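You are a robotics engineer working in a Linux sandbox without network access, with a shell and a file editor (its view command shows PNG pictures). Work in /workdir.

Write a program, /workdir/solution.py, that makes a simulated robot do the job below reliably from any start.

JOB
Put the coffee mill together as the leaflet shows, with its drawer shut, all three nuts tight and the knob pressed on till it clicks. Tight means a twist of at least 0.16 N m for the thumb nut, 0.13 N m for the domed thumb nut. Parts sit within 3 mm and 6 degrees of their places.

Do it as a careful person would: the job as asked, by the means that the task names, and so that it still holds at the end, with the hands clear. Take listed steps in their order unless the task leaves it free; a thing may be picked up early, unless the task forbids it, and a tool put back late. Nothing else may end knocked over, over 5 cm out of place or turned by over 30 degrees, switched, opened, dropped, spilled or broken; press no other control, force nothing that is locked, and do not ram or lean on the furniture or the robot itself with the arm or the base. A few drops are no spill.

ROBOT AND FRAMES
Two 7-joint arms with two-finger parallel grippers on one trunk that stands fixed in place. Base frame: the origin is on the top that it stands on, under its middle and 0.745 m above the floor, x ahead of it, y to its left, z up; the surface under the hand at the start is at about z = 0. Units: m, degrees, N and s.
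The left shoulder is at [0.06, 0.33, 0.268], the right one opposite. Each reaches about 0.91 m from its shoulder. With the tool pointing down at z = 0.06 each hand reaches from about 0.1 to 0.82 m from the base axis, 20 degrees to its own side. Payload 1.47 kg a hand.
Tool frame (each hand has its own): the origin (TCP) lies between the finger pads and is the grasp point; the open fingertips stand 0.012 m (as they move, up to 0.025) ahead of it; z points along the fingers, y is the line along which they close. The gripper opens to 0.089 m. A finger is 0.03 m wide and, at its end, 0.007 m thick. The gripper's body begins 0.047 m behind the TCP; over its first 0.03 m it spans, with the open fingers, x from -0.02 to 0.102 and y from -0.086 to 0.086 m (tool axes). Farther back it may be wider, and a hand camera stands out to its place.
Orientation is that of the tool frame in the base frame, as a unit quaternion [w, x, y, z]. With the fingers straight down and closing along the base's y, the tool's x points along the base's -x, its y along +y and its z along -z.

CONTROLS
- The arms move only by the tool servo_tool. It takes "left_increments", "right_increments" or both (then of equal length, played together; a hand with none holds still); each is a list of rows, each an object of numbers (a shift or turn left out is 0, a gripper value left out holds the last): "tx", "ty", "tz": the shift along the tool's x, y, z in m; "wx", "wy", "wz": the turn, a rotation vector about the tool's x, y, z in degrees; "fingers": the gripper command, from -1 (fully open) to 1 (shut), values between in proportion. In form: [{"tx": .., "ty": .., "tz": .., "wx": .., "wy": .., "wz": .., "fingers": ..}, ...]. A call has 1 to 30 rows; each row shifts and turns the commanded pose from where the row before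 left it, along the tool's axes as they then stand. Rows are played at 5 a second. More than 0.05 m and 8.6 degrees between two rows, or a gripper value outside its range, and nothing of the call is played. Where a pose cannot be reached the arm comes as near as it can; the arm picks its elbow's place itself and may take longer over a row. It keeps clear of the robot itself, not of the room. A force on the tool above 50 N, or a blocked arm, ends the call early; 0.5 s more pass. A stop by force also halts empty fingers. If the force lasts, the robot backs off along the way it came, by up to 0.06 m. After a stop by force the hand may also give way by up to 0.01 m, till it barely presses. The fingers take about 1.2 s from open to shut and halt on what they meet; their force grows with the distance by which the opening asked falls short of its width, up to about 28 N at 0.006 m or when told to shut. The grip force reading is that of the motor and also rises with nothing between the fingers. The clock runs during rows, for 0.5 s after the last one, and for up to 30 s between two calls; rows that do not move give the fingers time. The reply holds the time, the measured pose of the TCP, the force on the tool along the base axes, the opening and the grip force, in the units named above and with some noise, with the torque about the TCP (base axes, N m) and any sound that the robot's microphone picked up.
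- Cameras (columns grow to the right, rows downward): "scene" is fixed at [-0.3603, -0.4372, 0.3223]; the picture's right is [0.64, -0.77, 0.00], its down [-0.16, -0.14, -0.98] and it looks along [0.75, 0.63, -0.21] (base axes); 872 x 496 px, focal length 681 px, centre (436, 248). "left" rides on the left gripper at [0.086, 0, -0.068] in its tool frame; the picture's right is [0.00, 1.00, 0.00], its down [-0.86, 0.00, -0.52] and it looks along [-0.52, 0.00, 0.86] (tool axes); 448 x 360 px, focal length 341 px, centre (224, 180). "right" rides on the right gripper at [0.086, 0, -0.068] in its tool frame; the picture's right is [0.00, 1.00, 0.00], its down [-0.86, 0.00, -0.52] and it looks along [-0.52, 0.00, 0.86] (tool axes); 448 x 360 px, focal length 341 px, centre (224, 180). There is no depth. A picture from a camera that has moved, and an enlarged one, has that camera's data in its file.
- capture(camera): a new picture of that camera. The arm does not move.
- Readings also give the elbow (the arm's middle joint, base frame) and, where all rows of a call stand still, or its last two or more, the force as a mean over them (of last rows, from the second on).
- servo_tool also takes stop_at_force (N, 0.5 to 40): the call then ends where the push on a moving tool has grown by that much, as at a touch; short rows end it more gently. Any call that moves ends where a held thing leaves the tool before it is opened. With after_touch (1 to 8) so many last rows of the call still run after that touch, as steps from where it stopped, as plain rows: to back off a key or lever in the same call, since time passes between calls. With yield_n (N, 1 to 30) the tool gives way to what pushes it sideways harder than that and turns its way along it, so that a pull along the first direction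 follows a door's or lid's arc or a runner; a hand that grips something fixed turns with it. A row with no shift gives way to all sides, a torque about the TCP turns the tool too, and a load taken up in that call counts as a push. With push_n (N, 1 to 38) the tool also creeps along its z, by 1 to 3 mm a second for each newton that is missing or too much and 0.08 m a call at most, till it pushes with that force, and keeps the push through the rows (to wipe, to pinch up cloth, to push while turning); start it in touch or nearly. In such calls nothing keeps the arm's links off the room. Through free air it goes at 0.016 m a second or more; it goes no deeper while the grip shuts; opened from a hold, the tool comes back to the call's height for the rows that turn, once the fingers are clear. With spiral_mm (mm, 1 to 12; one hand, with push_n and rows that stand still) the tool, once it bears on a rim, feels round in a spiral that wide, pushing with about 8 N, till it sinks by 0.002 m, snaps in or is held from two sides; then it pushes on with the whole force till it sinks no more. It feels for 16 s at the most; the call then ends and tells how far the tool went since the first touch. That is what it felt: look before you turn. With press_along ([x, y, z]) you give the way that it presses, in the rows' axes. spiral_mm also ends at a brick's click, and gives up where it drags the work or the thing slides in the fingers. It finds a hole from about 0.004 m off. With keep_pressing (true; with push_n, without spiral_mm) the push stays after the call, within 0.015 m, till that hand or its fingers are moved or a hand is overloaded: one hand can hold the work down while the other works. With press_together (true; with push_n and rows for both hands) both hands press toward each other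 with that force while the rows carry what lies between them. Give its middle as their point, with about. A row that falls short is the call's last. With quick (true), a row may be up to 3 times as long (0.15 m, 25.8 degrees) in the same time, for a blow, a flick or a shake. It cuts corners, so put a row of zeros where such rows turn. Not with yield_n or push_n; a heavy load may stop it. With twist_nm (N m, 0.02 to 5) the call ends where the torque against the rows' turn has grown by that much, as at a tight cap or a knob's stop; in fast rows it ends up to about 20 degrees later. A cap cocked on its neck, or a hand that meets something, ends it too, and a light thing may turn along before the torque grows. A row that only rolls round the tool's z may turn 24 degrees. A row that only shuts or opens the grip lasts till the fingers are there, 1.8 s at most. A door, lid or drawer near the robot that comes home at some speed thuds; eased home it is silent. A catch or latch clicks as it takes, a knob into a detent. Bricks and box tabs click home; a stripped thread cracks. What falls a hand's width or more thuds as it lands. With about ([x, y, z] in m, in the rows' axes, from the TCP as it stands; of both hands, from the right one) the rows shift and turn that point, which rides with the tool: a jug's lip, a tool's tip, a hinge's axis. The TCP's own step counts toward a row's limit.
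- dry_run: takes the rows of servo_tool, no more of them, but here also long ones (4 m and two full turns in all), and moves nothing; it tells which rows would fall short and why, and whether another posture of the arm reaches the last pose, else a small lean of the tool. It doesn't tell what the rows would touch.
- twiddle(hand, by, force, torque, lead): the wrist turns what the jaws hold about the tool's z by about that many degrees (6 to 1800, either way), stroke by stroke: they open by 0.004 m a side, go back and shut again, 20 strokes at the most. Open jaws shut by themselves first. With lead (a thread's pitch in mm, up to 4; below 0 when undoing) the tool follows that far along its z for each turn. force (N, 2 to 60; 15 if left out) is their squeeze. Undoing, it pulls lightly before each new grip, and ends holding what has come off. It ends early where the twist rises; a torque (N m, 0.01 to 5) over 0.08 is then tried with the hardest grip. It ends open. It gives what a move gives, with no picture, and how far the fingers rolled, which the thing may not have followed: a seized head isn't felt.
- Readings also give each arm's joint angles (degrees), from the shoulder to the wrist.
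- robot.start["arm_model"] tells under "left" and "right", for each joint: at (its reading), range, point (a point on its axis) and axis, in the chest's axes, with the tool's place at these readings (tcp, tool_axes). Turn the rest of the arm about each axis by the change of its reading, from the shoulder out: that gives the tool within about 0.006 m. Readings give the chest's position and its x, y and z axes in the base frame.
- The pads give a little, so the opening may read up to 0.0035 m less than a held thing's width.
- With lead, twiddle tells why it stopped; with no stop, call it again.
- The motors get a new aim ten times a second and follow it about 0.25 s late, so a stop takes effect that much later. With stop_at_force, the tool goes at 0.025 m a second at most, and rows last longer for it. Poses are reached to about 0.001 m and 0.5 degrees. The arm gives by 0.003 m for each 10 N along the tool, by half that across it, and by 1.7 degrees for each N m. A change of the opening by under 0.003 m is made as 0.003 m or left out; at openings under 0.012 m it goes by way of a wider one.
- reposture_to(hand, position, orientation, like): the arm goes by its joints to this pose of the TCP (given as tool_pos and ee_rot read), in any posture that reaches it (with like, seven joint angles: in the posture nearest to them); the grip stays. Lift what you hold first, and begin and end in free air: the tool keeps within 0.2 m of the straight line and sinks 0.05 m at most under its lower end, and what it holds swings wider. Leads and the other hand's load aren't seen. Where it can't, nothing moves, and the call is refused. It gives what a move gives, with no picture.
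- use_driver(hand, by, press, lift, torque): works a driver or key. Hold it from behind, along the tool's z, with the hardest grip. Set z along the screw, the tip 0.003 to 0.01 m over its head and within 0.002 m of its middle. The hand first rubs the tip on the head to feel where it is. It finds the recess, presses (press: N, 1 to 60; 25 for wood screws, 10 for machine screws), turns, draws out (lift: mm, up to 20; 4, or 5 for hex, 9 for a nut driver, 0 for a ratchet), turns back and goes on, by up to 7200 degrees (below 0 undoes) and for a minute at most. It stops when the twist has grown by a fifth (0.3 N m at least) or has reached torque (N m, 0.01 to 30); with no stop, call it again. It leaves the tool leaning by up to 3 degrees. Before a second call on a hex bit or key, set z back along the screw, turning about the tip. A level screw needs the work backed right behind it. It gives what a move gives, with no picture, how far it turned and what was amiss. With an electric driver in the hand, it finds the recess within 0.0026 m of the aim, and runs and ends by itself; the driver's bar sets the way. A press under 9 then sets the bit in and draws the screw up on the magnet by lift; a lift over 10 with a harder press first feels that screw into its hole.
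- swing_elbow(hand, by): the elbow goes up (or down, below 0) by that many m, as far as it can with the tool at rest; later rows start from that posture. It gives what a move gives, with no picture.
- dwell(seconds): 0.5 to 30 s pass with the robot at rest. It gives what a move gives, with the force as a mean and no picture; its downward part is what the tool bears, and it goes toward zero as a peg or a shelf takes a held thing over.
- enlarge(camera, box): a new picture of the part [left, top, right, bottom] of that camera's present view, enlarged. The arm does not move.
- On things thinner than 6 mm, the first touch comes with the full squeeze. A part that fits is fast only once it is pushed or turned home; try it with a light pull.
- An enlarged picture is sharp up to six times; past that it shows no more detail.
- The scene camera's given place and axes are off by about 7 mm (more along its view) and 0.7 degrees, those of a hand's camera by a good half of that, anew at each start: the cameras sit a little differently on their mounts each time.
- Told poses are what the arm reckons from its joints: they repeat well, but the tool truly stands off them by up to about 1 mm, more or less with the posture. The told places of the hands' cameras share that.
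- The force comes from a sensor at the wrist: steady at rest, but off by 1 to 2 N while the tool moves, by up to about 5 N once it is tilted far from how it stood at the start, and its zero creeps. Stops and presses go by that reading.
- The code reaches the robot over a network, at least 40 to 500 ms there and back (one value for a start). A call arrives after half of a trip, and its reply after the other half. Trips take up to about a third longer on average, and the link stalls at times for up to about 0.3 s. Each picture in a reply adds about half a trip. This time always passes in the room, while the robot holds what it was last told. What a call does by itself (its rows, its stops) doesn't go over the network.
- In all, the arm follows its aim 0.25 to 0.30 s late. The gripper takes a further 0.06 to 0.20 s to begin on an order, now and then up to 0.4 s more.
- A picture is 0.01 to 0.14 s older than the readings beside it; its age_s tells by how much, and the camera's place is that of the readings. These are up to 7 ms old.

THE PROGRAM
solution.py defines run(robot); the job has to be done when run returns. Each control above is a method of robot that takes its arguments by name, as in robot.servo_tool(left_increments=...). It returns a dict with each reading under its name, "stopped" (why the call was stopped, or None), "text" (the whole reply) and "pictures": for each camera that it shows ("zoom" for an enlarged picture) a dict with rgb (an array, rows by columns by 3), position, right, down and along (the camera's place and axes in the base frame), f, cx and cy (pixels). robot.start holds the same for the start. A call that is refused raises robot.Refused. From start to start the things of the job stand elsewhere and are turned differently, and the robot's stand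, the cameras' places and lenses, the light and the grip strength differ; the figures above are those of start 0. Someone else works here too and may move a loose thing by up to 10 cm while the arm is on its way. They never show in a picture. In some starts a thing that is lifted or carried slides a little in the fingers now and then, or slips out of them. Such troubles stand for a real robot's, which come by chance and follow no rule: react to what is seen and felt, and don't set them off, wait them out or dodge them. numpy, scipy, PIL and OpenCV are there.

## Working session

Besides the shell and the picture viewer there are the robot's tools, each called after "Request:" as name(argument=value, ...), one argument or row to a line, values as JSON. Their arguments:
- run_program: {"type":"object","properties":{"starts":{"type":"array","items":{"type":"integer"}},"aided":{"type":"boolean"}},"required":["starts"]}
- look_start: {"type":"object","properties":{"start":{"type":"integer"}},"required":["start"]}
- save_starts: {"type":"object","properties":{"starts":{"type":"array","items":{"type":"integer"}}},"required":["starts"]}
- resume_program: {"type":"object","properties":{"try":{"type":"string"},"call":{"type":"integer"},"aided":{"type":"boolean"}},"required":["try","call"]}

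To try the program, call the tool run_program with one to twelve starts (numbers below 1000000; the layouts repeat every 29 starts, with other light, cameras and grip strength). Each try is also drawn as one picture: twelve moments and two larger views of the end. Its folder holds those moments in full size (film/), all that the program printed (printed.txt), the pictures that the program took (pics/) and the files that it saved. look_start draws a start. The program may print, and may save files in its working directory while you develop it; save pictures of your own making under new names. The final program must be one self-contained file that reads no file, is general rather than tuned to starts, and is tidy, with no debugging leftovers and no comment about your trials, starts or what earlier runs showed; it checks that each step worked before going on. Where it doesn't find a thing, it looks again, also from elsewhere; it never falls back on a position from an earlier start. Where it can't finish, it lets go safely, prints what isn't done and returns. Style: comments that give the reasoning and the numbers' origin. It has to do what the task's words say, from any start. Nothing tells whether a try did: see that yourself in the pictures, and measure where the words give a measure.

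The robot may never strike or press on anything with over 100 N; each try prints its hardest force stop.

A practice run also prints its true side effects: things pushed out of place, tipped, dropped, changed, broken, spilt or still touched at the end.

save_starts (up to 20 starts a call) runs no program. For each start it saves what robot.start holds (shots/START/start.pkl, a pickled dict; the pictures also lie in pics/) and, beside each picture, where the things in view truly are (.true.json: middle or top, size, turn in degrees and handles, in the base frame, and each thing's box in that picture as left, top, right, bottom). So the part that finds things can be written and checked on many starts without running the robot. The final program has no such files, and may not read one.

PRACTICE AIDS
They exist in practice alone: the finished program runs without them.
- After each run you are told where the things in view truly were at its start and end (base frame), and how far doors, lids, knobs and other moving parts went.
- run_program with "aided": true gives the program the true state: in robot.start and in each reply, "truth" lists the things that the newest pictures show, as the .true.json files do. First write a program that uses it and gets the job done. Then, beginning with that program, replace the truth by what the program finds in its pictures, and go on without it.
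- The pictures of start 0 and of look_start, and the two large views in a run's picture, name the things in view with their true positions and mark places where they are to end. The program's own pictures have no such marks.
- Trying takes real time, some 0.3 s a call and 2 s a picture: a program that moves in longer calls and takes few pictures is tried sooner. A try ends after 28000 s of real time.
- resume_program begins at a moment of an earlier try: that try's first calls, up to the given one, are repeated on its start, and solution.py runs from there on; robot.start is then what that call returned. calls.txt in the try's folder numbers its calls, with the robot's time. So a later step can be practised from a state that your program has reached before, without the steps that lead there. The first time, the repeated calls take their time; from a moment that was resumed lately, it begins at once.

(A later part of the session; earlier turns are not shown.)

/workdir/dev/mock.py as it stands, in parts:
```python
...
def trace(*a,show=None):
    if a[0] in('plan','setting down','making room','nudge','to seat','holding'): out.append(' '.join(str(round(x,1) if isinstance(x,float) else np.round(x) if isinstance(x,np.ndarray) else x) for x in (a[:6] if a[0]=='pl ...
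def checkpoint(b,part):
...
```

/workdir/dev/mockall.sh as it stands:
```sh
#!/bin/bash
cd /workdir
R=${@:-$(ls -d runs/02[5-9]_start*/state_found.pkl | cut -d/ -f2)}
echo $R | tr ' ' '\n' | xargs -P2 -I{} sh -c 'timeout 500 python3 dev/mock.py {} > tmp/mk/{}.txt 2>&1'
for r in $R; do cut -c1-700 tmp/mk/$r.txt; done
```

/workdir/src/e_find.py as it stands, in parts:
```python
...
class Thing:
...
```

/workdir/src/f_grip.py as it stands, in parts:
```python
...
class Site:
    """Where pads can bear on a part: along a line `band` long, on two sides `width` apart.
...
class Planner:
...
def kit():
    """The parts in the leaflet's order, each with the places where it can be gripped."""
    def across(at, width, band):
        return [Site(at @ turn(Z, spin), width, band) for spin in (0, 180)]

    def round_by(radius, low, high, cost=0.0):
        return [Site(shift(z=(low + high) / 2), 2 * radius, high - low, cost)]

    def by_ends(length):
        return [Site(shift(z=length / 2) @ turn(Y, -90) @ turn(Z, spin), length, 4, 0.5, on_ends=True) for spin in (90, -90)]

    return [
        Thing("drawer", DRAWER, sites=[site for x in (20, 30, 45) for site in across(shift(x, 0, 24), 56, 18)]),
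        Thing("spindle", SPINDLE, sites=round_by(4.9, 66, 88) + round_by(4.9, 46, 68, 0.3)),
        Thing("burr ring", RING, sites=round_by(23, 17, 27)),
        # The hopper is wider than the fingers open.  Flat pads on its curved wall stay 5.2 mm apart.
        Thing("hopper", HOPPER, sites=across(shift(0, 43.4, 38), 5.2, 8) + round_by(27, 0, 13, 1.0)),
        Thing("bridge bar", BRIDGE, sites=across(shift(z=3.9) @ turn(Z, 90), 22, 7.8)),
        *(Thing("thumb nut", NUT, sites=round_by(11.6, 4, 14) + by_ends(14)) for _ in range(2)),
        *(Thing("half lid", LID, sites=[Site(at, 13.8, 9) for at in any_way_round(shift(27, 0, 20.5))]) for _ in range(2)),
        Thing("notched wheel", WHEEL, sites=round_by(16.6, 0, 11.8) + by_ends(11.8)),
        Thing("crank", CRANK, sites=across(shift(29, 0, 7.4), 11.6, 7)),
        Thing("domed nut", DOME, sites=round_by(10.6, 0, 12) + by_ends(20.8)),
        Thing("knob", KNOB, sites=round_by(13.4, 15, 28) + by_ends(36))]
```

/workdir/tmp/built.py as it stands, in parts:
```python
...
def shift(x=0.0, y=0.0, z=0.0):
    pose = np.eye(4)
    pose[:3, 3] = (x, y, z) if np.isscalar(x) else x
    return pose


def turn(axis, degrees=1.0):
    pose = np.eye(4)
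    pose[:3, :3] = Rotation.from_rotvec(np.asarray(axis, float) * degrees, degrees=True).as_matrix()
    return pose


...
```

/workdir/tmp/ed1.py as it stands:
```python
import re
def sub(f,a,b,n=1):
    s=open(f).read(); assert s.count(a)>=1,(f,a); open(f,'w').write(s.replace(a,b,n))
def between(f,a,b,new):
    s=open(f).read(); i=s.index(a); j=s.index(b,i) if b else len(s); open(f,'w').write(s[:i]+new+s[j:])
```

View /workdir/tmp/m.png

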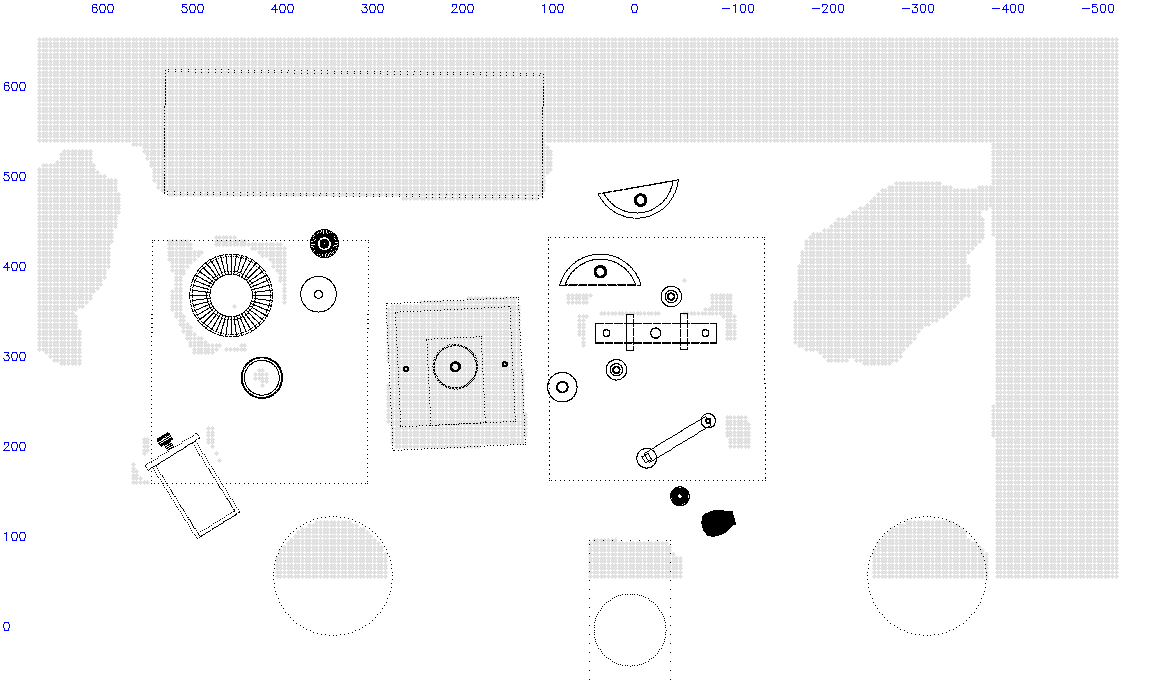

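```bash
cd /workdir && python3 - <<'E'
import sys; sys.path.insert(0,'tmp')
from ed1 import *
f='src/f_grip.py'
sub(f,'''    def across(at, width, band):
        return [Site(at @ turn(Z, spin), width, band) for spin in (0, 180)]''','''    def across(at, width, band, cost=0.0):
        return [Site(at @ turn(Z, spin), width, band, cost) for spin in (0, 180)]''')
sub(f,'''        Thing("drawer", DRAWER, sites=[site for x in (20, 30, 45) for site in across(shift(x, 0, 24), 56, 18)]),
''','''        # A grip on the drawer's front lets the hand lean sideways, where the arm's own base is in the way.
        Thing("drawer", DRAWER, sites=across(shift(20, 0, 24), 56, 18) + across(shift(30, 0, 24), 56, 18)
              + across(shift(45, 0, 24), 56, 18) + across(shift(-3.15, 0, 34) @ turn(Z, 90), 6.3, 9, 1.5)),
''')
sub('dev/mock.py',"(a[:6] if a[0]=='plan' else a)","(a[:8] if a[0]=='plan' and a[1]=='drawer' else a[:6] if a[0]=='plan' else a)")
sub('dev/mock.py',"t-R.t>8","t-R.t>18 or part.name=='drawer'")
E
FH=200 timeout 570 dev/mockall.sh 027_start12 027_start8 028_start18 025_start0 027_start10 027_start2 | cut -c1-420
```

```text
027_start12
Timeout (0:03:20)!
Thread 0x00007f1f92566780 (most recent call first):
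  File "/workdir/src/d_hand.py", line 91 in solve
  File "/workdir/src/d_hand.py", line 188 in plain_posture
  File "/workdir/src/d_hand.py", line 199 in fits
  File "/workdir/src/f_grip.py", line 156 in <genexpr>
  File "/workdir/src/f_grip.py", line 156 in judge
  File "/workdir/src/f_grip.py", line 108 in refine
  File "/workdir/src/f_grip.py", line 182 in plan
  File "/workdir/src/g_work.py", line 470 in resting_plan
  File "/workdir/src/h_job.py", line 103 in bring
  File "/workdir/src/h_job.py", line 474 in fit_part
  File "/workdir/src/h_job.py", line 495 in assemble
  File "/workdir/dev/mock.py", line 135 in <module>
027_start8
   [44s] setting down [233. 547.   0.] 0.0 6.1 | plan drawer left 0.3 tilt 15 grip [47. -0. 30.] | to seat drawer 3.7 tilt 15 | plan drawer left 3.7 tilt 15 grip [23.  0. 37.]
   [7s] to seat domed nut 2.1 tilt 0 | plan domed nut left 2.1 tilt 0 | holding 2.1 right 18.5
   [6s] setting down [ 233. -153.   24.] 90.0 None | plan knob right 1.9 tilt 30 | to seat knob 3.9 tilt 75 | plan knob left 3.9 tilt 15
   -> done calls 512 cpu 89 {'room': (90, 'right', 'start'), 'arms': (174, 'left', 'knob')}
028_start18
   [33s] setting down [186. 563.   0.] 0.0 10.9 | plan drawer left 0.7 tilt 13 grip [24.  0. 32.] | to seat drawer 3.4 tilt 15 | plan drawer left 3.4 tilt 15 grip [23.  0. 37.]
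   [3s] to seat domed nut 2.2 tilt 0 | plan domed nut right 2.2 tilt 0 | holding 2.2 right 18.5
   -> done calls 487 cpu 77 {'room': (90, 'right', 'start'), 'arms': (203, 'left', 'crank')}
025_start0
   [9s] to seat drawer 5.9 tilt 15 | plan drawer left 5.9 tilt 15 grip [25.  0. 45.]
   [5s] setting down [558.   2.  15.] 90.0 None | plan spindle left 2.3 tilt 15 | to seat spindle 2.9 tilt 45 | plan spindle right 2.9 tilt 45
   [85s] setting down [315. 422.  34.] 105.0 None | plan notched wheel left 6.6 tilt 31 | setting down [315. 417.  19.] 15.0 None | plan notched wheel left 2.8 tilt 15 | to seat notched wheel 2.3 tilt 0 | plan notched wheel left 2.3 tilt 0
   [3s] to seat domed nut 2.6 tilt 0 | plan domed nut left 2.6 tilt 3 | holding 2.2 right 18.5
   [5s] setting down [249. -51.  24.] 90.0 6.7 | plan knob right 0.7 tilt 15 | to seat knob 3.2 tilt 60 | plan knob right 3.2 tilt 30
   -> done calls 555 cpu 137 {'room': (90, 'right', 'start'), 'arms': (195, 'left', 'crank')}
027_start10
   [9s] to seat drawer 5.9 tilt 15 | plan drawer left 5.9 tilt 15 grip [25.  0. 45.]
   [5s] to seat domed nut 2.1 tilt 0 | plan domed nut left 2.1 tilt 0 | holding 2.1 right 18.5
   -> done calls 471 cpu 47 {'room': (90, 'right', 'start'), 'arms': (196, 'left', 'crank')}
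027_start2
   [5s] to seat drawer 2.3 tilt 30 | plan drawer left 2.3 tilt 30 grip [22.  0. 40.]
   [11s] setting down [ 298. -323.   20.] 105.0 None | plan thumb nut right 8.8 tilt 37 | to seat thumb nut 3.7 tilt 30 | plan thumb nut left 3.7 tilt 60
   [18s] setting down [ 285. -196.   28.] 105.0 None | plan domed nut right 3.0 tilt 27 | to seat domed nut 4.5 tilt 30 | plan domed nut left 4.5 tilt 60 | holding 2.1 right 18.5
   -> done calls 514 cpu 69 {'room': (65, 'left', 'thumb nut', [50.0, 40.0, 8.0, 131.0, -17.0, -50.0, -3.0], ['pick', 'pick', 'look_sideways', 'move', 'servo', 'call']), 'arms': (203, 'left', 'domed nut')}
```

```bash
cd /workdir; ls; wc -l src/*.py; cat dev/cfg.json; cat dev/full.py; ls runs 2>/dev/null | tail -5
```

```text
dev
pics
runs
shots
solution.py
src
start0
tmp
   267 src/a_geom.py
   121 src/b_parts.py
   280 src/c_vision.py
   272 src/d_hand.py
   320 src/e_find.py
   212 src/f_grip.py
   487 src/g_work.py
   535 src/h_job.py
  2494 total
{"all":{"until":"found","limit":1200}}
import os; os.environ['OMP_NUM_THREADS']=os.environ['OPENBLAS_NUM_THREADS']='1'
import sys,json; sys.path.insert(0,'/workdir/dev')
import dv
dv.cv2.setNumThreads(1)
def run(robot):
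    cfg=json.load(open('/workdir/dev/cfg.json')); start=os.getcwd().split('start')[-1]
    dv._T.update({**cfg['all'],**cfg.get(start,{})})
    try: dv.run(dv.Counted(robot))
    except dv.Abort as e: print('ABORT',e)
    print('real',round(dv.time.time()-dv._T['t0']),'cpu',round(dv.time.process_time()))
028_start21
028_start23
028_start26
028_start27
029_start3
```

```bash
cd /workdir; cat src/f_grip.py src/b_parts.py
```

```text
# ---------------------------------------------------------------------------------------------
# Choosing a grip that suits both where a part lies and where it is to go.
# ---------------------------------------------------------------------------------------------
class Site:
    """Where pads can bear on a part: along a line `band` long, on two sides `width` apart.

    The pose lies midway, with y across the pads and z along the line, down through the part.
    """

    def __init__(self, at, width, band, cost=0.0, on_ends=False):
        """Pads on the ends of a round part cover its hole, so they only serve to move it about the table."""
        self.pose, self.width, self.band, self.cost, self.on_ends = at @ DOWN, width, band, cost, on_ends
        self.leans = (-30, 0, 30) if on_ends else range(-165, 181, 15)

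    def grips(self, lean):
        """Tool poses in the part's frame, with their costs.  Deep and central grips hold best."""
        line = np.linspace(-0.5, 0.5, 21) * self.band
        across, along = line * np.sin(np.radians(lean)), line * np.cos(np.radians(lean))
        for x, depth in itertools.product((0, -6, 6, -10, 10), (2, 3.5, 5, 6.5, 8.5, 11, 15, 20)):
            covered = self.band * np.mean((np.abs(x - across) < 14) & (depth - along > PAD_END))
            if covered > min(4.0, 0.55 * self.band):
                cost = 2 * max(0.0, 1 - covered / min(self.band, 16)) + 0.5 * (x / 10) ** 2 + (3 / depth) ** 2
                yield self.cost + cost, self.pose @ turn(Y, lean) @ shift(-x, 0, depth - tip_ahead(self.width))


class Seat:
    """Where a part is to go: poses on a base that are all as good, and the way in as shifts from them.

    The base is looked at from the first place on that way.
    """

    def __init__(self, base, places, way, rest=0.0, beside=(), beyond=4.0):
        """`rest` is how far above its place the part comes to rest, if it must then be screwed or pressed.

        The hand feels for it up to `beyond` lower.  `beside` are other things that the places depend on.
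        """
        self.base, self.places, self.rest, self.beside, self.beyond = base, places, rest, beside, beyond
        self.way = [shift(step) for step in np.array(way, float)]

    def pose(self, index, step=np.eye(4)):
        return self.base.pose @ step @ shift(z=self.rest) @ self.places[index]

    def sweep(self, index, points, step):
        """Where points (in the part's frame) pass on the way in."""
        way = [self.pose(index, at) for at in (*self.way, np.eye(4))]
        return np.vstack([apply(p, points) for a, b in zip(way, way[1:]) for p in between(a, b, step)])


def any_way_round(pose):
    return [pose @ turn(Z, spin) for spin in range(0, 360, 15)]


Plan = collections.namedtuple("Plan", "cost hand start grip width spread index")
COSTLIEST = 16.0  # a plan that is easy in every way costs under 1, and each awkward thing adds some 2 to 4
STAND_OFF = 45.0  # the hand comes in along its fingers from that far back
SEATED = 3.0      # a part that stops within that of its place has got there; on a rim it stops 5 mm short or more


def feeling_round(shape):
    """The shifts and turns with which a part that bears on a rim is tried.

    With play and chamfers, each try covers about 1 mm round it.  A long part is also turned by as much at its ends.
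    """
    for radius, bearings in ((1.2, (90, 270, 0, 180)), (2.2, (45, 225, 135, 315, 90, 270, 0, 180))):
        for bearing in bearings:
            yield radius * turn(Z, bearing)[:3, 0], 0.0
        for sign in (1, -1) if shape.period else ():
            yield np.zeros(3), sign * np.degrees(radius / shape.radius)


def tightness(least):
    """The cost of passing that near to something.  Things are located to about 0.5 mm."""
    return np.inf if least < 1.0 else (max(0.0, 4.5 - least) / 2.5) ** 2


def room_to_grip(tool, width, own, solids):
    """The cost, and how much wider than the part the fingers should be as they come or go."""
    cost = tightness(gap(apply(tool, hull(round(width + 2))), solids, 5))
    if cost == np.inf:
        return np.inf, 0
    choices = []
    for spread, penalty in ((14, 0.0), (8, 0.4)):
        points = hull(round(min(width + spread, FULL_OPEN)))
        sweep = np.vstack([apply(tool @ shift(z=-back), points) for back in (0, 6, 14, 26, STAND_OFF)])
        choices.append((max(cost, tightness(gap(sweep, solids + [own], 5))) + penalty, spread))
        if choices[-1][0] <= cost + 0.4:
            break
    return min(choices)


class Choice:
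    """The poses of a part in which one grip could be taken, or let go, the cheapest first.

    Room is costly to work out.  So it is left out at first, then bounded, and then worked out for one pose at a time.
    """

    def __init__(self, strains, bounds, judge):
        self.strains, self.bounds, self.judge = strains, bounds, judge
        self.ranking = [(min(strains.values(), default=np.inf), None, None)]  # cost, index and spread

    def refine(self):
        _, index, _ = self.ranking.pop(0)
        if index is None:
            indices = list(self.strains)
            costs = [self.strains[i] + tightness(least) for i, least in zip(indices, self.bounds(indices))]
            self.ranking = sorted(zip(costs, indices, itertools.repeat(None))) + [(np.inf, np.inf, None)]
        elif index in self.strains:
            room, spread = self.judge(index)
            bisect.insort(self.ranking, (self.strains.get(index, np.inf) + room, index, spread))


class Planner:
    """Finds the best way to take a part and bring it to a seat without letting go."""

    def __init__(self, scene, hands, part, pose):
        self.scene, self.part, self.solids = scene, part, scene.solids(part)
        # With its y level, a round part that lies offers a grip in which both fingers are equally high.
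        self.starts = [pose] if part.shape.period else any_way_round(pose @ turn(Z, heading(pose[2, :2])))
        self.offers = []  # each with a hand, a grip that stands for several like ones, and those with their choices
        for hand in hands:
            if hand.part is part and pose is part.pose:
                held = Choice({0: 0.0}, lambda _: [np.inf], lambda _: (0.0, 0))
                self.offers = [(hand, inv(hand.hold), False, [(0.0, inv(hand.hold), hand.gripped, held)])]
                return
            for site in part.sites:
                for lean in site.leans:
                    rough = site.pose @ turn(Y, lean) @ shift(z=-15)
                    if strains := self.strains(hand, rough, dict(enumerate(self.starts))):
                        grips = [(cost, grip, site.width, self.choice(hand, grip, site.width, self.starts, strains))
                                 for cost, grip in site.grips(lean)]
                        self.offers.append((hand, rough, site.on_ends, grips))

    def strains(self, hand, grip, poses):
        """How awkward the grip is at each of the poses that it can reach.  What has failed before is shunned."""
        def cost(tool):
            near = [apart(tool, pose) for failed, pose in self.part.failures if failed is hand]
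            return hand.strain(tool) + 2.0 * sum(far < 40 and turned < 25 for far, turned in near)

        return {i: strain for i, pose in poses.items() if (strain := cost(pose @ grip)) < np.inf}

    def choice(self, hand, grip, width, poses, strains, seat=None):
        shape, points = self.part.shape, hull(round(width + 2))

        def bounds(indices):
            if not indices or not seat and shape.distance(apply(grip, points)).min() < 0.2:
                return []
            return gap_bounds([poses[i] @ grip for i in indices], sketch(round(width + 2)), self.solids)

        def judge(index):
            tool = poses[index] @ grip
            room, spread = room_to_grip(tool, width, (shape, poses[index]), self.solids)
            if seat and room < np.inf:
                room = max(room, tightness(gap(seat.sweep(index, apply(grip, points), 12), self.solids, 5)))
            back = tool @ shift(z=-STAND_OFF)
            above = seat.pose(index, seat.way[0]) @ grip if seat else raised(back, CRUISING)
            if room < np.inf and not all(hand.fits(pose, self.solids) for pose in (tool, back, above)):
                del strains[index]  # the like grips share this table, and would fail as well
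            return room, spread

        return Choice(strains, bounds, judge)

    def plan(self, seat, most=COSTLIEST, indices=None):
        """The best plan, if one costs under `most`, for any of the seat's places or for those listed."""
        scene, part, queue = self.scene, self.part, []
        loose, places = scene.blockers(part, *scene.mill), [seat.pose(i) for i in range(len(seat.places))]
        free = {i: places[i] for i in (range(len(places)) if indices is None else indices)
                if seat.base not in scene.mill or gap(seat.sweep(i, part.shape.skin[:700], 8) + 4 * Z, loose) > 2}
        for hand, rough, on_ends, grips in self.offers:
            grips = [grip for grip in grips if grip[0] + grip[3].ranking[0][0] < most]
            strains = self.strains(hand, rough, free) if grips and not (on_ends and seat.base in scene.mill) else {}
            for cost, grip, width, picking in grips * bool(strains):
                placing = self.choice(hand, grip, width, places, strains, seat)
                queue.append((0.0, len(queue), cost, hand, grip, width, picking, placing))
        while queue and queue[0][0] < most:
            _, *offer = heapq.heappop(queue)
            _, cost, hand, grip, width, picking, placing = offer
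            (taking, start, spread), (leaving, index, judged) = picking.ranking[0], placing.ranking[0]
            total = cost + taking + leaving
            if total < most and (not queue or total <= queue[0][0]):
                if spread is not None and judged is not None:
                    return Plan(total, hand, self.starts[start], grip, width, spread, index)
                (picking if spread is None else placing).refine()
            heapq.heappush(queue, (total, *offer))
        return None


def kit():
    """The parts in the leaflet's order, each with the places where it can be gripped."""
    def across(at, width, band, cost=0.0):
        return [Site(at @ turn(Z, spin), width, band, cost) for spin in (0, 180)]

    def round_by(radius, low, high, cost=0.0):
        return [Site(shift(z=(low + high) / 2), 2 * radius, high - low, cost)]

    def by_ends(length):
        return [Site(shift(z=length / 2) @ turn(Y, -90) @ turn(Z, spin), length, 4, 0.5, on_ends=True) for spin in (90, -90)]

    return [
        # A grip on the drawer's front lets the hand lean sideways, where the arm's own base is in the way.
        Thing("drawer", DRAWER, sites=across(shift(20, 0, 24), 56, 18) + across(shift(30, 0, 24), 56, 18)
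              + across(shift(45, 0, 24), 56, 18) + across(shift(-3.15, 0, 34) @ turn(Z, 90), 6.3, 9, 1.5)),
        Thing("spindle", SPINDLE, sites=round_by(4.9, 66, 88) + round_by(4.9, 46, 68, 0.3)),
        Thing("burr ring", RING, sites=round_by(23, 17, 27)),
        # The hopper is wider than the fingers open.  Flat pads on its curved wall stay 5.2 mm apart.
        Thing("hopper", HOPPER, sites=across(shift(0, 43.4, 38), 5.2, 8) + round_by(27, 0, 13, 1.0)),
        Thing("bridge bar", BRIDGE, sites=across(shift(z=3.9) @ turn(Z, 90), 22, 7.8)),
        *(Thing("thumb nut", NUT, sites=round_by(11.6, 4, 14) + by_ends(14)) for _ in range(2)),
        *(Thing("half lid", LID, sites=[Site(at, 13.8, 9) for at in any_way_round(shift(27, 0, 20.5))]) for _ in range(2)),
        Thing("notched wheel", WHEEL, sites=round_by(16.6, 0, 11.8) + by_ends(11.8)),
        Thing("crank", CRANK, sites=across(shift(29, 0, 7.4), 11.6, 7)),
        Thing("domed nut", DOME, sites=round_by(10.6, 0, 12) + by_ends(20.8)),
        Thing("knob", KNOB, sites=round_by(13.4, 15, 28) + by_ends(36))]
# ---------------------------------------------------------------------------------------------
# The kit, measured on enlarged pictures.  Each part has its origin under it, on the axis of the
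# mill, and stands as it will in the mill, whose x points from the drawer to the back.
# ---------------------------------------------------------------------------------------------
POST_Y, POST_TOP = 55.0, 142.0
CASE_HALF, CASE_TOP, PLINTH_TOP = 64.0, 80.0, 12.0
CRANK_ARM = 80.0
BOARD_TOP = 10.0


def segment(radius, chord):
    t = np.linspace(-1, 1, 28) * np.arccos(chord / radius)
    return radius * np.c_[np.cos(t), np.sin(t)]


def rounded(half, low, high, radius):
    t = np.radians([0, 30, 60, 90, 90, 120, 150, 180, 180, 210, 240, 270, 270, 300, 330, 360])
    middles = [(half - radius, high - radius), (radius - half, high - radius),
               (radius - half, low + radius), (half - radius, low + radius)]
    return np.repeat(middles, 4, 0) + radius * np.c_[np.cos(t), np.sin(t)]


def pin(radius, low, high, **more):
    return lathe((0, low), (radius, low), (radius, high - 1), (radius - 1, high), (0, high), **more)


# The plinth's edges are rounded by 3 mm; the box that has the same outline from above is a little smaller.
CASE = Shape(
    box(-89.6, 73.6, -73.6, 73.6, 1.4, 10.6, stuff="grey"),
    box(-63.7, 63.7, -63.7, 63.7, PLINTH_TOP, 79.7, stuff="brown"), box(-63.8, 32, -30.3, 30.3, 11.9, 47.7, hole=True),
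    lathe((0, 79.8), (25, 79.8), (23.4, 78.3), (23.4, 66.3), (5.6, 66.3), (4, 65), (4, 58), (0, 58), hole=True),
    *(pin(2.9, 79.7, POST_TOP, at=shift(y=y), stuff="grey") for y in (-POST_Y, POST_Y)), cell=1.5)
DRAWER = Shape(
    box(0, 93.3, -28, 28, 0, 34.2, stuff="wood"), box(0, 89.1, -24, 24, 4.4, 34.25, hole=True),
    box(0, 93.35, -24, 24, 31.1, 34.25, hole=True), box(-6.3, 0, -33.8, 33.8, 0.4, 38.5, stuff="brown"),
    lathe((0, 0), (4, 0), (4, 8.8), (7, 8.8), (8, 9.8), (8, 16), (6.5, 17.5), (0, 17.5),
          at=shift(-6.3, 0, 21.4) @ turn(Y, -90), stuff="brass"), cell=1.0)
SQUARE = Shape(box(-3.3, 3.3, -3.3, 3.3, 89.8, 101.3, stuff="grey"), pin(2.5, 101.3, 112, stuff="grey"), cell=0.25)
SPINDLE = Shape(
    lathe((0, 0), (3, 0), (4, 1), (4, 13.7), (15.5, 13.7), (15.5, 17.5), (7.7, 37.5), (4.9, 37.5), (4.9, 89.8),
          (0, 89.8), stuff="grey"), *SQUARE.pieces, period=0)
RING = Shape(lathe((19.4, 0), (22, 0), (23, 1), (23, 27), (22, 28), (19.4, 28), stuff="grey"), period=0)
HOPPER = Shape(lathe((23.6, 0), (27, 0), (27, 14), (46, 30.7), (46, 42), (43.5, 42), (43.5, 32.6), (23.6, 14.7),
                     stuff="copper"), cell=0.8, period=0)
BRIDGE = Shape(box(-11, 11, -67, 67, 0, 7.8, stuff="grey"), rod(5.6, -0.05, 7.85, hole=True),
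               *(rod(3.7, -0.05, 7.85, hole=True, at=shift(y=y)) for y in (-POST_Y, POST_Y)), period=180)
NUT = Shape(lathe((4.1, 0), (6.8, 0), (6.8, 4), (11.4, 4), (11.4, 14), (4.1, 14), (3.2, 13.1), (3.2, 0.9),
                  stuff="brass"), cell=0.4, period=0)
LID = Shape(
    Piece(segment(46.7, 12), (7.2, 10.5), stuff="brown"), Piece(segment(41, 12.4), (0, 7.2), stuff="wood"),
    lathe((0, 10.5), (4.9, 10.5), (4.9, 14.8), (5.9, 14.8), (6.9, 15.8), (6.9, 25), (6.3, 26.4), (4.9, 27), (0, 27),
          at=shift(27), stuff="brass"))
WHEEL = Shape(lathe((6.4, 0), (16.4, 0), (16.4, 11.8), (6.4, 11.8), (5.5, 10.9), (5.5, 0.9), stuff="grey"), cell=0.4, period=0)
CRANK = Shape(
    rod(11, 0, 11, stuff="red"), box(0, CRANK_ARM, -5.8, 5.8, 3.8, 10.9, stuff="red"),
    rod(8, 0, 11, at=shift(CRANK_ARM), stuff="red"), pin(2.9, 11, 23, at=shift(CRANK_ARM), stuff="grey"),
    box(-3.9, 3.9, -3.9, 3.9, -0.05, 11.05, hole=True))
DOME = Shape(lathe((3.5, 0), (10.4, 0), (10.4, 12), (9, 12), (8, 16), (4.9, 19.5), (0, 20.8), (0, 12), (2.7, 12),
                   (2.7, 0.8), stuff="grey"), cell=0.4, period=0)
KNOB = Shape(lathe((4.4, 0), (7.5, 0), (7.5, 2.9), (13, 14), (13.6, 19.7), (13.3, 28), (10.8, 33), (5.3, 35.5),
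                   (0, 36), (0, 13), (3.3, 13), (3.3, 1), stuff="ebony"), cell=0.4, period=0)

# What stands round about: two boards that the parts come on, one with a holder and one with two
# battens, and the leaflet, which leans back.
BOARD = Shape(box(-135, 135, -120, 120, 0, BOARD_TOP, stuff="wood"), cell=2.0)
HOLDER = Shape(lathe((4.5, 10), (19.8, 10), (19.8, 26), (4.5, 26), at=shift(75, -65), stuff="wood"))
BATTENS = Shape(*(box(10, 50, y - 4, y + 4, 10, 18, stuff="wood") for y in (-30, 30)))
LEAFLET = Shape(box(0, 3, -210, 210, 3, 300, at=turn(Y, 27.3), stuff="grey"), cell=3.0)
WALL = Vast(box(0, 90, -1500, 1500, 0, 900), cell=30.0)
LEAFLET_DEPTH = 190.0  # from its foot to the end of its strut, which stands at the wall

# ---------------------------------------------------------------------------------------------
# The hand, in the tool frame: the sizes given with the robot, and the rest from pictures that
# one hand took of the other.  A finger has its origin at the middle of its pad's tip.
# ---------------------------------------------------------------------------------------------
FULL_OPEN = 88.8
CAMERA = shift(86.6, 0, -68.2) @ turn(Y, -31.14) @ turn(Z, 90)
EDGEWISE = turn(X, 90) @ turn(Y, 90)  # for outlines given as (y, z) and drawn out along x
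FLATWISE = turn(X, 90)                # for outlines given as (x, z) and drawn out along y
PAD_END = 2.2                         # the rubber ends that far short of the nominal fingertip
BACKING = box(-8.3, 8.3, 7, 13.9, -44, -12.7)
TIP = Shape(Piece(rounded(14.9, -39.6, -PAD_END, 2.8), (-2, -0.15), at=FLATWISE),
            Piece(rounded(16.3, -41, -2.1, 1.5), (-7, -2), at=FLATWISE), BACKING, cell=0.6)
FINGER = Shape(
    Piece(rounded(16, -41, 0, 2), (-7, 0), at=FLATWISE), BACKING, box(-13, 13, 4, 17, -58, -39),
    Piece([(8, -44), (14, -38), (32, -56), (50, -60), (50, -80), (8, -80)], (-8, 8), at=EDGEWISE), cell=1.0)
PALM = Shape(
    Piece([(-20, -46), (26, -46), (37, -150), (-37, -150)], (-52, 52), at=FLATWISE),
    box(-54, -28, -22, 22, -119, -79), box(68, 106, -14, 14, -94, -60),
    Piece([(30, -130), (30, -112), (75, -80), (85, -92)], (-7, 7), at=FLATWISE),
    rod(50, -290, -150), cell=3.0)


def tip_ahead(opening):
    """The fingers hang on links of 55 mm, so their tips come forward as they shut (12 to 25 mm)."""
    return 12.0 + np.sqrt(55.0 ** 2 - (opening / 2 - 9) ** 2) - 42.05


def fingers(tool, opening):
    return [(FINGER, tool @ turn(Z, side) @ shift(0, opening / 2, tip_ahead(opening))) for side in (0, 180)]


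@functools.lru_cache(maxsize=64)
def hull(opening):
    """Points on the hand.  The palm is known less well than the fingers, so it is taken 3 mm larger."""
    finger = np.vstack([FINGER.points[::2], FINGER.skin[::3]])
    front = lattice(4, (-18, 24), (-50, 50), (-43, -43))  # so dense that the spindle can't pass between
    palm = np.vstack([front, PALM.skin + 3 * PALM.facing, PALM.points[::2] + 3 * PALM.outward[::2]])
    return np.vstack([palm, *(apply(pose, finger) for _, pose in fingers(np.eye(4), opening))])


@functools.lru_cache(maxsize=64)
def sketch(opening):
    """A few of the hand's points: its outermost ones and a sample of the rest."""
    points = hull(opening)
    return np.vstack([points[ConvexHull(points).vertices[::2]], points[::25]])


# The robot's own foot plate, mast and arm bases.
FOOT = Shape(box(-60, 100, -45, 45, 0, 100), rod(40, 0, 420), cell=4.0)
ARM_BASE = Shape(rod(66, 0, 330), cell=4.0)
```

```bash
cd /workdir; sed -n 1,260p src/g_work.py
```

```text
# ---------------------------------------------------------------------------------------------
# The two hands in the scene: getting about, looking, picking up and putting down.
# ---------------------------------------------------------------------------------------------
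class Bench:
    def __init__(self, robot):
        readings = dict(robot.start)
        self.hands = [Hand(robot, name, readings) for name in ("right", "left")]
        self.scene = Scene(kit(), [hand.shoulder for hand in self.hands])

    def other(self, hand):
        return self.hands[hand is self.hands[0]]

    def hand_for(self, point):
        """The hand on whose side of the case the point lies."""
        return self.hands[int(point[1] > self.scene.case.pose[1, 3])]

    def round_about(self, hand, *but):
        return self.scene.solids(hand.part, *but) + self.other(hand).solids()

    # ---- getting about ----

    def routes(self, hand, goal):
        """Ways to the goal, the lower ones first: straight up, by the joints through some postures, and straight down.

        Long straight moves would wind the spare joint up little by little, till the arm sticks.
        """
        start = hand.pose
        lowest_top = min(start[2, 3], goal[2, 3])
        if norm(start[:2, 3] - goal[:2, 3]) > 130:
            # On a long way a load is kept low, in case it falls, but above the cloths.
            lowest_top = max(lowest_top, 120) if hand.part else CRUISING
        for unwind, top in itertools.product((False, True), lowest_top + np.array([0, 30, 65, 110, 160, 220, 290])):
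            up, over = raised(start, top), raised(goal, top)
            first, last = hand.joints.solve(up, hand.read("joint angles")), hand.plain_posture(over)
            if first is not None and last is not None:
                # With the upper arm upright, the first and third joints can undo each other.
                upright = [[first[0] + k * first[2], 0, (1 - k) * first[2], 100, 0, 80, first[6]] for k in (0, 1)]
                yield up, np.array([first, *upright * unwind, last]), over

    def travel(self, hand, goal):
        """Takes the hand, with what it holds, to the goal by the first way that is free."""
        points, solids, ends = hand.points(), self.round_about(hand), (hand.pose, goal)
        room = [gap(apply(end, points), solids) for end in ends]

        def free(pose):
            # Close to the ends the way can't be wider than it is there.
            away = [norm(pose[:2, 3] - end[:2, 3]) + 2 * apart(pose, end)[1] for end in ends]
            need = min(20, *(min(r - 1, r / 2, 5) + 0.3 * a for r, a in zip(room, away))) - 0.5
            return gap(apply(pose, points), solids, need + 1) > need

        far, turned = apart(*ends)
        if far < 130 and turned < 20 and all(map(free, between(*ends, 15))) and hand.reaches(goal):
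            return hand.move(goal, 25.0)
        refusals = 0
        for up, postures, over in self.routes(hand, goal):
            across = np.vstack([np.linspace(a, b, int(norm(b - a) / 4) + 2) for a, b in zip(postures, postures[1:])])
            way = between(hand.pose, up, 18) + list(map(hand.joints.forward, across)) + between(over, goal, 18)
            if refusals < 4 and all(map(free, way)) and all(hand.keeps_off(angles, solids) for angles in across[1:-1]):
                if apart(hand.pose, up)[0] > 3:
                    hand.move(up, 25.0 if hand.part else 40.0)
                if not all(map(hand.reposture, postures[1:])):
                    refusals += 1
                    trace("refused", postures)
                elif apart(hand.pose, goal)[0] < 3:
                    return None
                elif hand.reaches(goal):
                    return self.descend(hand, goal)
                else:
                    break
        raise Setback(f"the {hand.name} hand has no free way")

    def descend(self, hand, goal):
        """The last of the way down is felt, since something may have been moved there."""
        low = np.clip(130 - apply(goal, hand.points())[:, 2].min(), 0, (hand.pose - goal)[2, 3])
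        low *= low > 10
        if (hand.pose - goal)[2, 3] > low + 3:
            hand.move(shift(z=low) @ goal, 25.0 if hand.part else 40.0)
        if low and hand.feel(goal, 8.0, 5.0):
            hand.move(raised(hand.pose, CRUISING), 25.0)
            raise Obstructed(goal[:3, 3])

    def park(self, hand):
        if apart(hand.pose, hand.parking)[0] > 20:
            self.travel(hand, hand.parking)

    # ---- looking ----

    def view(self, hand, target, distance, bearing, pitch, unlike=(), blockers=()):
        """Brings the camera about so far from the target, from another side than the pictures `unlike`."""
        self.park(self.other(hand))
        options = []
        for farther, round_by, steeper in itertools.product((0, 50, -40), range(-180, 180, 20), (0, -14, 14)):
            tool = camera_pose(target, distance + farther, bearing + round_by, pitch + steeper)
            eye = (tool @ CAMERA)[:3, 3]
            cost = 0.6 * hand.strain(tool) + (round_by / 70) ** 2 + (steeper / 20) ** 2 + (farther / 70) ** 2
            cost += sum((max(0, 38 - angle(eye - target, p.eye - target)) / 9) ** 2 for p in unlike)
            options.append((cost, tool, eye))
        options = [option for option in sorted(options, key=lambda o: o[0])[:60] if option[0] < np.inf]
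        around = target + 12.0 * np.array([X, -X, Y, -Y, Z])

        def hidden(eye):
            return sum(shape.hides(apply(inv(at), around), apply(inv(at), eye)).sum() for shape, at in blockers)

        tries = 0
        for _, tool, _ in sorted(options, key=lambda o: o[0] + hidden(o[2])):
            if tries < 8 and gap(apply(tool, hand.points()), self.scene.solids(hand.part), 30) > 25:
                try:
                    return self.travel(hand, tool)
                except Setback:
                    tries += 1
        raise Setback(f"the {hand.name} hand finds no place to look from")

    def look_closer(self, point, radius, hand=None, blockers=None):
        """Enlarged pictures of the point from two sides, one from each for every radius given."""
        hand, pictures, radii = hand or self.hand_for(point), [], np.atleast_1d(radius)
        blockers = self.scene.blockers() if blockers is None else blockers
        for _ in range(2):
            bearing = twist_of(hand.pose)
            self.view(hand, point, max(250, 2.6 * radii[0]), bearing, 59, pictures[:1], blockers)
            pictures += [hand.look(point, r) for r in radii]
        return pictures

    def look_sideways(self, hand, shots):
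        """Pictures (target, radius) from where the hand is and from either side, without turning it.

        Seen like this, what is left of the camera's error is the same for a part and for its seat.
        """
        home, pictures = hand.pose, [[hand.look(*shot)] for shot in shots]
        points, solids, angles = hand.points(), self.round_about(hand), hand.read("joint angles")
        for aside in (1, -1):
            for offset in ((0, 50, -10), (0, 45, -45), (-30, 30, -40), (30, 20, -50)):
                goal = home @ shift(*np.multiply(offset, (1, aside, 1)))
                way = np.vstack([apply(pose, points) for pose in between(hand.pose, goal, 15)[1:]])
                if hand.keeps_off(hand.joints.solve(goal, angles), solids) and gap(way, solids) > 6:
                    hand.move(goal)
                    for series, shot in zip(pictures, shots):
                        series.append(hand.look(*shot))
                    break
        self.travel(hand, home)
        return pictures

    def survey(self, distance=340, pitch=75, rows=(230, 450)):
        """Whole pictures of all the table within reach, each hand taking its side."""
        pictures = {}
        for hand, columns in zip(self.hands, ((-370, -230, -90, 50), (520, 380, 240, 100))):
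            pictures[hand] = []
            for i, y in enumerate(columns):
                for x in rows[::1 if i % 2 else -1]:
                    target = np.array([x, y, 0.0])
                    bearing = heading(target - hand.shoulder) + 45 * hand.side
                    self.view(hand, target, distance, hand.side * max(0, hand.side * bearing), pitch)
                    pictures[hand].append(hand.look())
        return pictures

    def get_bearings(self):
        """Surveys the table and finds out how the hands' cameras sit."""
        pictures, tips = self.survey(), {}
        for hand in self.hands[::-1]:
            hand.wood = wood_colour(pictures[hand])
            self.view(hand, np.array([230.0, 90.0, 0.0]), 380, 30 * hand.side, 59)
            shots = [hand.look(apply(hand.pose, (0, y, 0)), 27) for y in (-48, 48)]
            hand.open_to(30)
            hand.wait(0.2)
            shots.append(hand.look(apply(hand.pose, (0, 0, 10)), 30))
            hand.open_to(FULL_OPEN)
            tips[hand] = [(pose, picture) for picture in shots for _, pose in picture.blockers]
            for picture in shots:
                picture.blockers = []
            hand.mount = rough_mount(tips[hand])
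            for picture in pictures[hand]:
                picture.wood = hand.wood
                picture.set_mount(hand.mount)
        everything = sum(pictures.values(), [])
        if not self.scene.find_case(everything):
            raise Setback("the case wasn't found")
        for hand in self.hands:
            top, of_case = apply(self.scene.case.pose, (0, 0, CASE_TOP)), []
            for distance, bearing, pitch in ((230, 0, 59), (370, 0, 70), (330, 70, 50), (270, 140, 70)):
                self.view(hand, top, distance, hand.side * bearing, pitch)
                of_case.append(hand.look(top, 120))
            self.scene.case.pose, hand.mount = calibrate(hand.mount, self.scene.case.pose, of_case, tips[hand])
            trace("mount", hand.name, hand.mount[:3, 3], rotvec(hand.mount), self.scene.case.pose[:3, 3], agreement(CASE, self.scene.case.pose, of_case))
            for picture in pictures[hand]:
                picture.set_mount(hand.mount)
        self.scene.find_surroundings(everything)
        self.scene.find_parts(everything, self.look_closer)

    def look_on_mill(self, part, point):
        """Looks for a part that has come to lie on the mill: at that point, and where its colours show."""
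        shape, blockers, top = part.shape, self.scene.blockers(), apply(self.scene.case.pose, 110 * Z)
        pictures = self.look_closer(top, 105, blockers=[])
        self.measure_case(pictures)
        levels = [stuff_maps(pictures, height, blockers) for height in (CASE_TOP + 8, 115, 138)]
        for maps in levels:
            maps[~footprint(CASE, self.scene.case.pose, 10)] = 0
        for spot in (point[:2], *spots(shape, levels, 3)):
            sure, pose = recognise(shape, spot, pictures, (0, 40 if shape.period else 180), blockers, (60, 160))
            trace("on mill", part.name, spot, round(sure, 2), show=(pictures, [(shape, pose)]))
            if sure > 0.5:
                part.pose = pose
                return True
        return False

    def look_round(self, point):
        """Whole pictures of the table round that point, from three sides."""
        hand, pictures = self.hand_for(point), []
        for _ in range(3):
            self.view(hand, point * [1, 1, 0], 400, twist_of(hand.pose), 72, pictures)
            pictures.append(hand.look())
        return pictures

    def take_stock(self, point):
        """Checks the places of the case and the loose parts near that point, and finds those that have been moved."""
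        scene, pictures = self.scene, self.look_round(point)
        if norm(scene.case.pose[:2, 3] - point[:2]) < 260:
            top = apply(scene.case.pose, CASE_TOP * Z)
            if not self.measure_case(self.look_closer(top, 110, blockers=[])):
                self.look_for(scene.case, top)
        for part in scene.parts:
            if part.pose is None or part.due is not None or any(hand.part is part for hand in self.hands):
                continue
            blockers = scene.blockers(part)
            views = best_views(pictures, part.middle, blockers)
            if views and settle(part.shape, [part.pose], views, blockers, (2, 2, 2, 3, 3, 3))[0] < 0.35:
                part.lose()
        scene.find_parts(pictures, self.look_closer)

    def look_for(self, thing, point):
        """Finds a part, or the case, that isn't where it was: first round that point, then all over the table."""
        scene = self.scene
        over_mill = thing is not scene.case and norm(point[:2] - scene.case.pose[:2, 3]) < 130 and point[2] > 60
        for survey in (None, (340, 75, (230, 450)), (400, 62, (190, 490))):
            pictures = sum(self.survey(*survey).values(), []) if survey else self.look_round(point)
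            if thing is scene.case and scene.find_case(pictures):
                return
            if over_mill and not survey and self.look_on_mill(thing, point):
                return
            scene.find_parts(pictures, self.look_closer)
            if thing is not scene.case and thing.pose is not None:
                return
        raise Lost(f"the {thing.name} is nowhere to be seen")

    def measure(self, part, pictures, slack=None):
        """Fits a resting part anew, and gives the belief with the pose."""
        shape, blockers = part.shape, self.scene.blockers(part)
        pose = fit(shape, part.pose, pictures, (4, 3, 2, 1.5, 1.2, 0.8, 0.6), slack, blockers)
        pose = levelled(shape, pose, pictures, blockers)
        sure = agreement(shape, pose, pictures, blockers)
        if not shape.period:
            # Any turn of a round part on its axis is an accident of the fit.
            pose[:3, :3] = (turn(swing(part.pose[:3, 2], pose[:3, 2])) @ part.pose)[:3, :3]
        return sure, pose

    def measure_case(self, pictures, *but):
        """Fits the case anew, and with it all that is on it.  Tells whether it is still about where it was."""
        scene = self.scene
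        blockers = scene.blockers(scene.case, *but)
        pose = fit(CASE, scene.case.pose, pictures, (6, 4, 3, 2, 1.2, 0.8, 0.6), (5, 5, 2, 0.1, 0.1, 3), blockers)
        sure = agreement(CASE, pose, pictures, blockers)
        trace("case", round(sure, 2), (pose - scene.case.pose)[:3, 3], rotvec(pose @ inv(scene.case.pose))[2], show=(pictures, [(CASE, pose)]))
```

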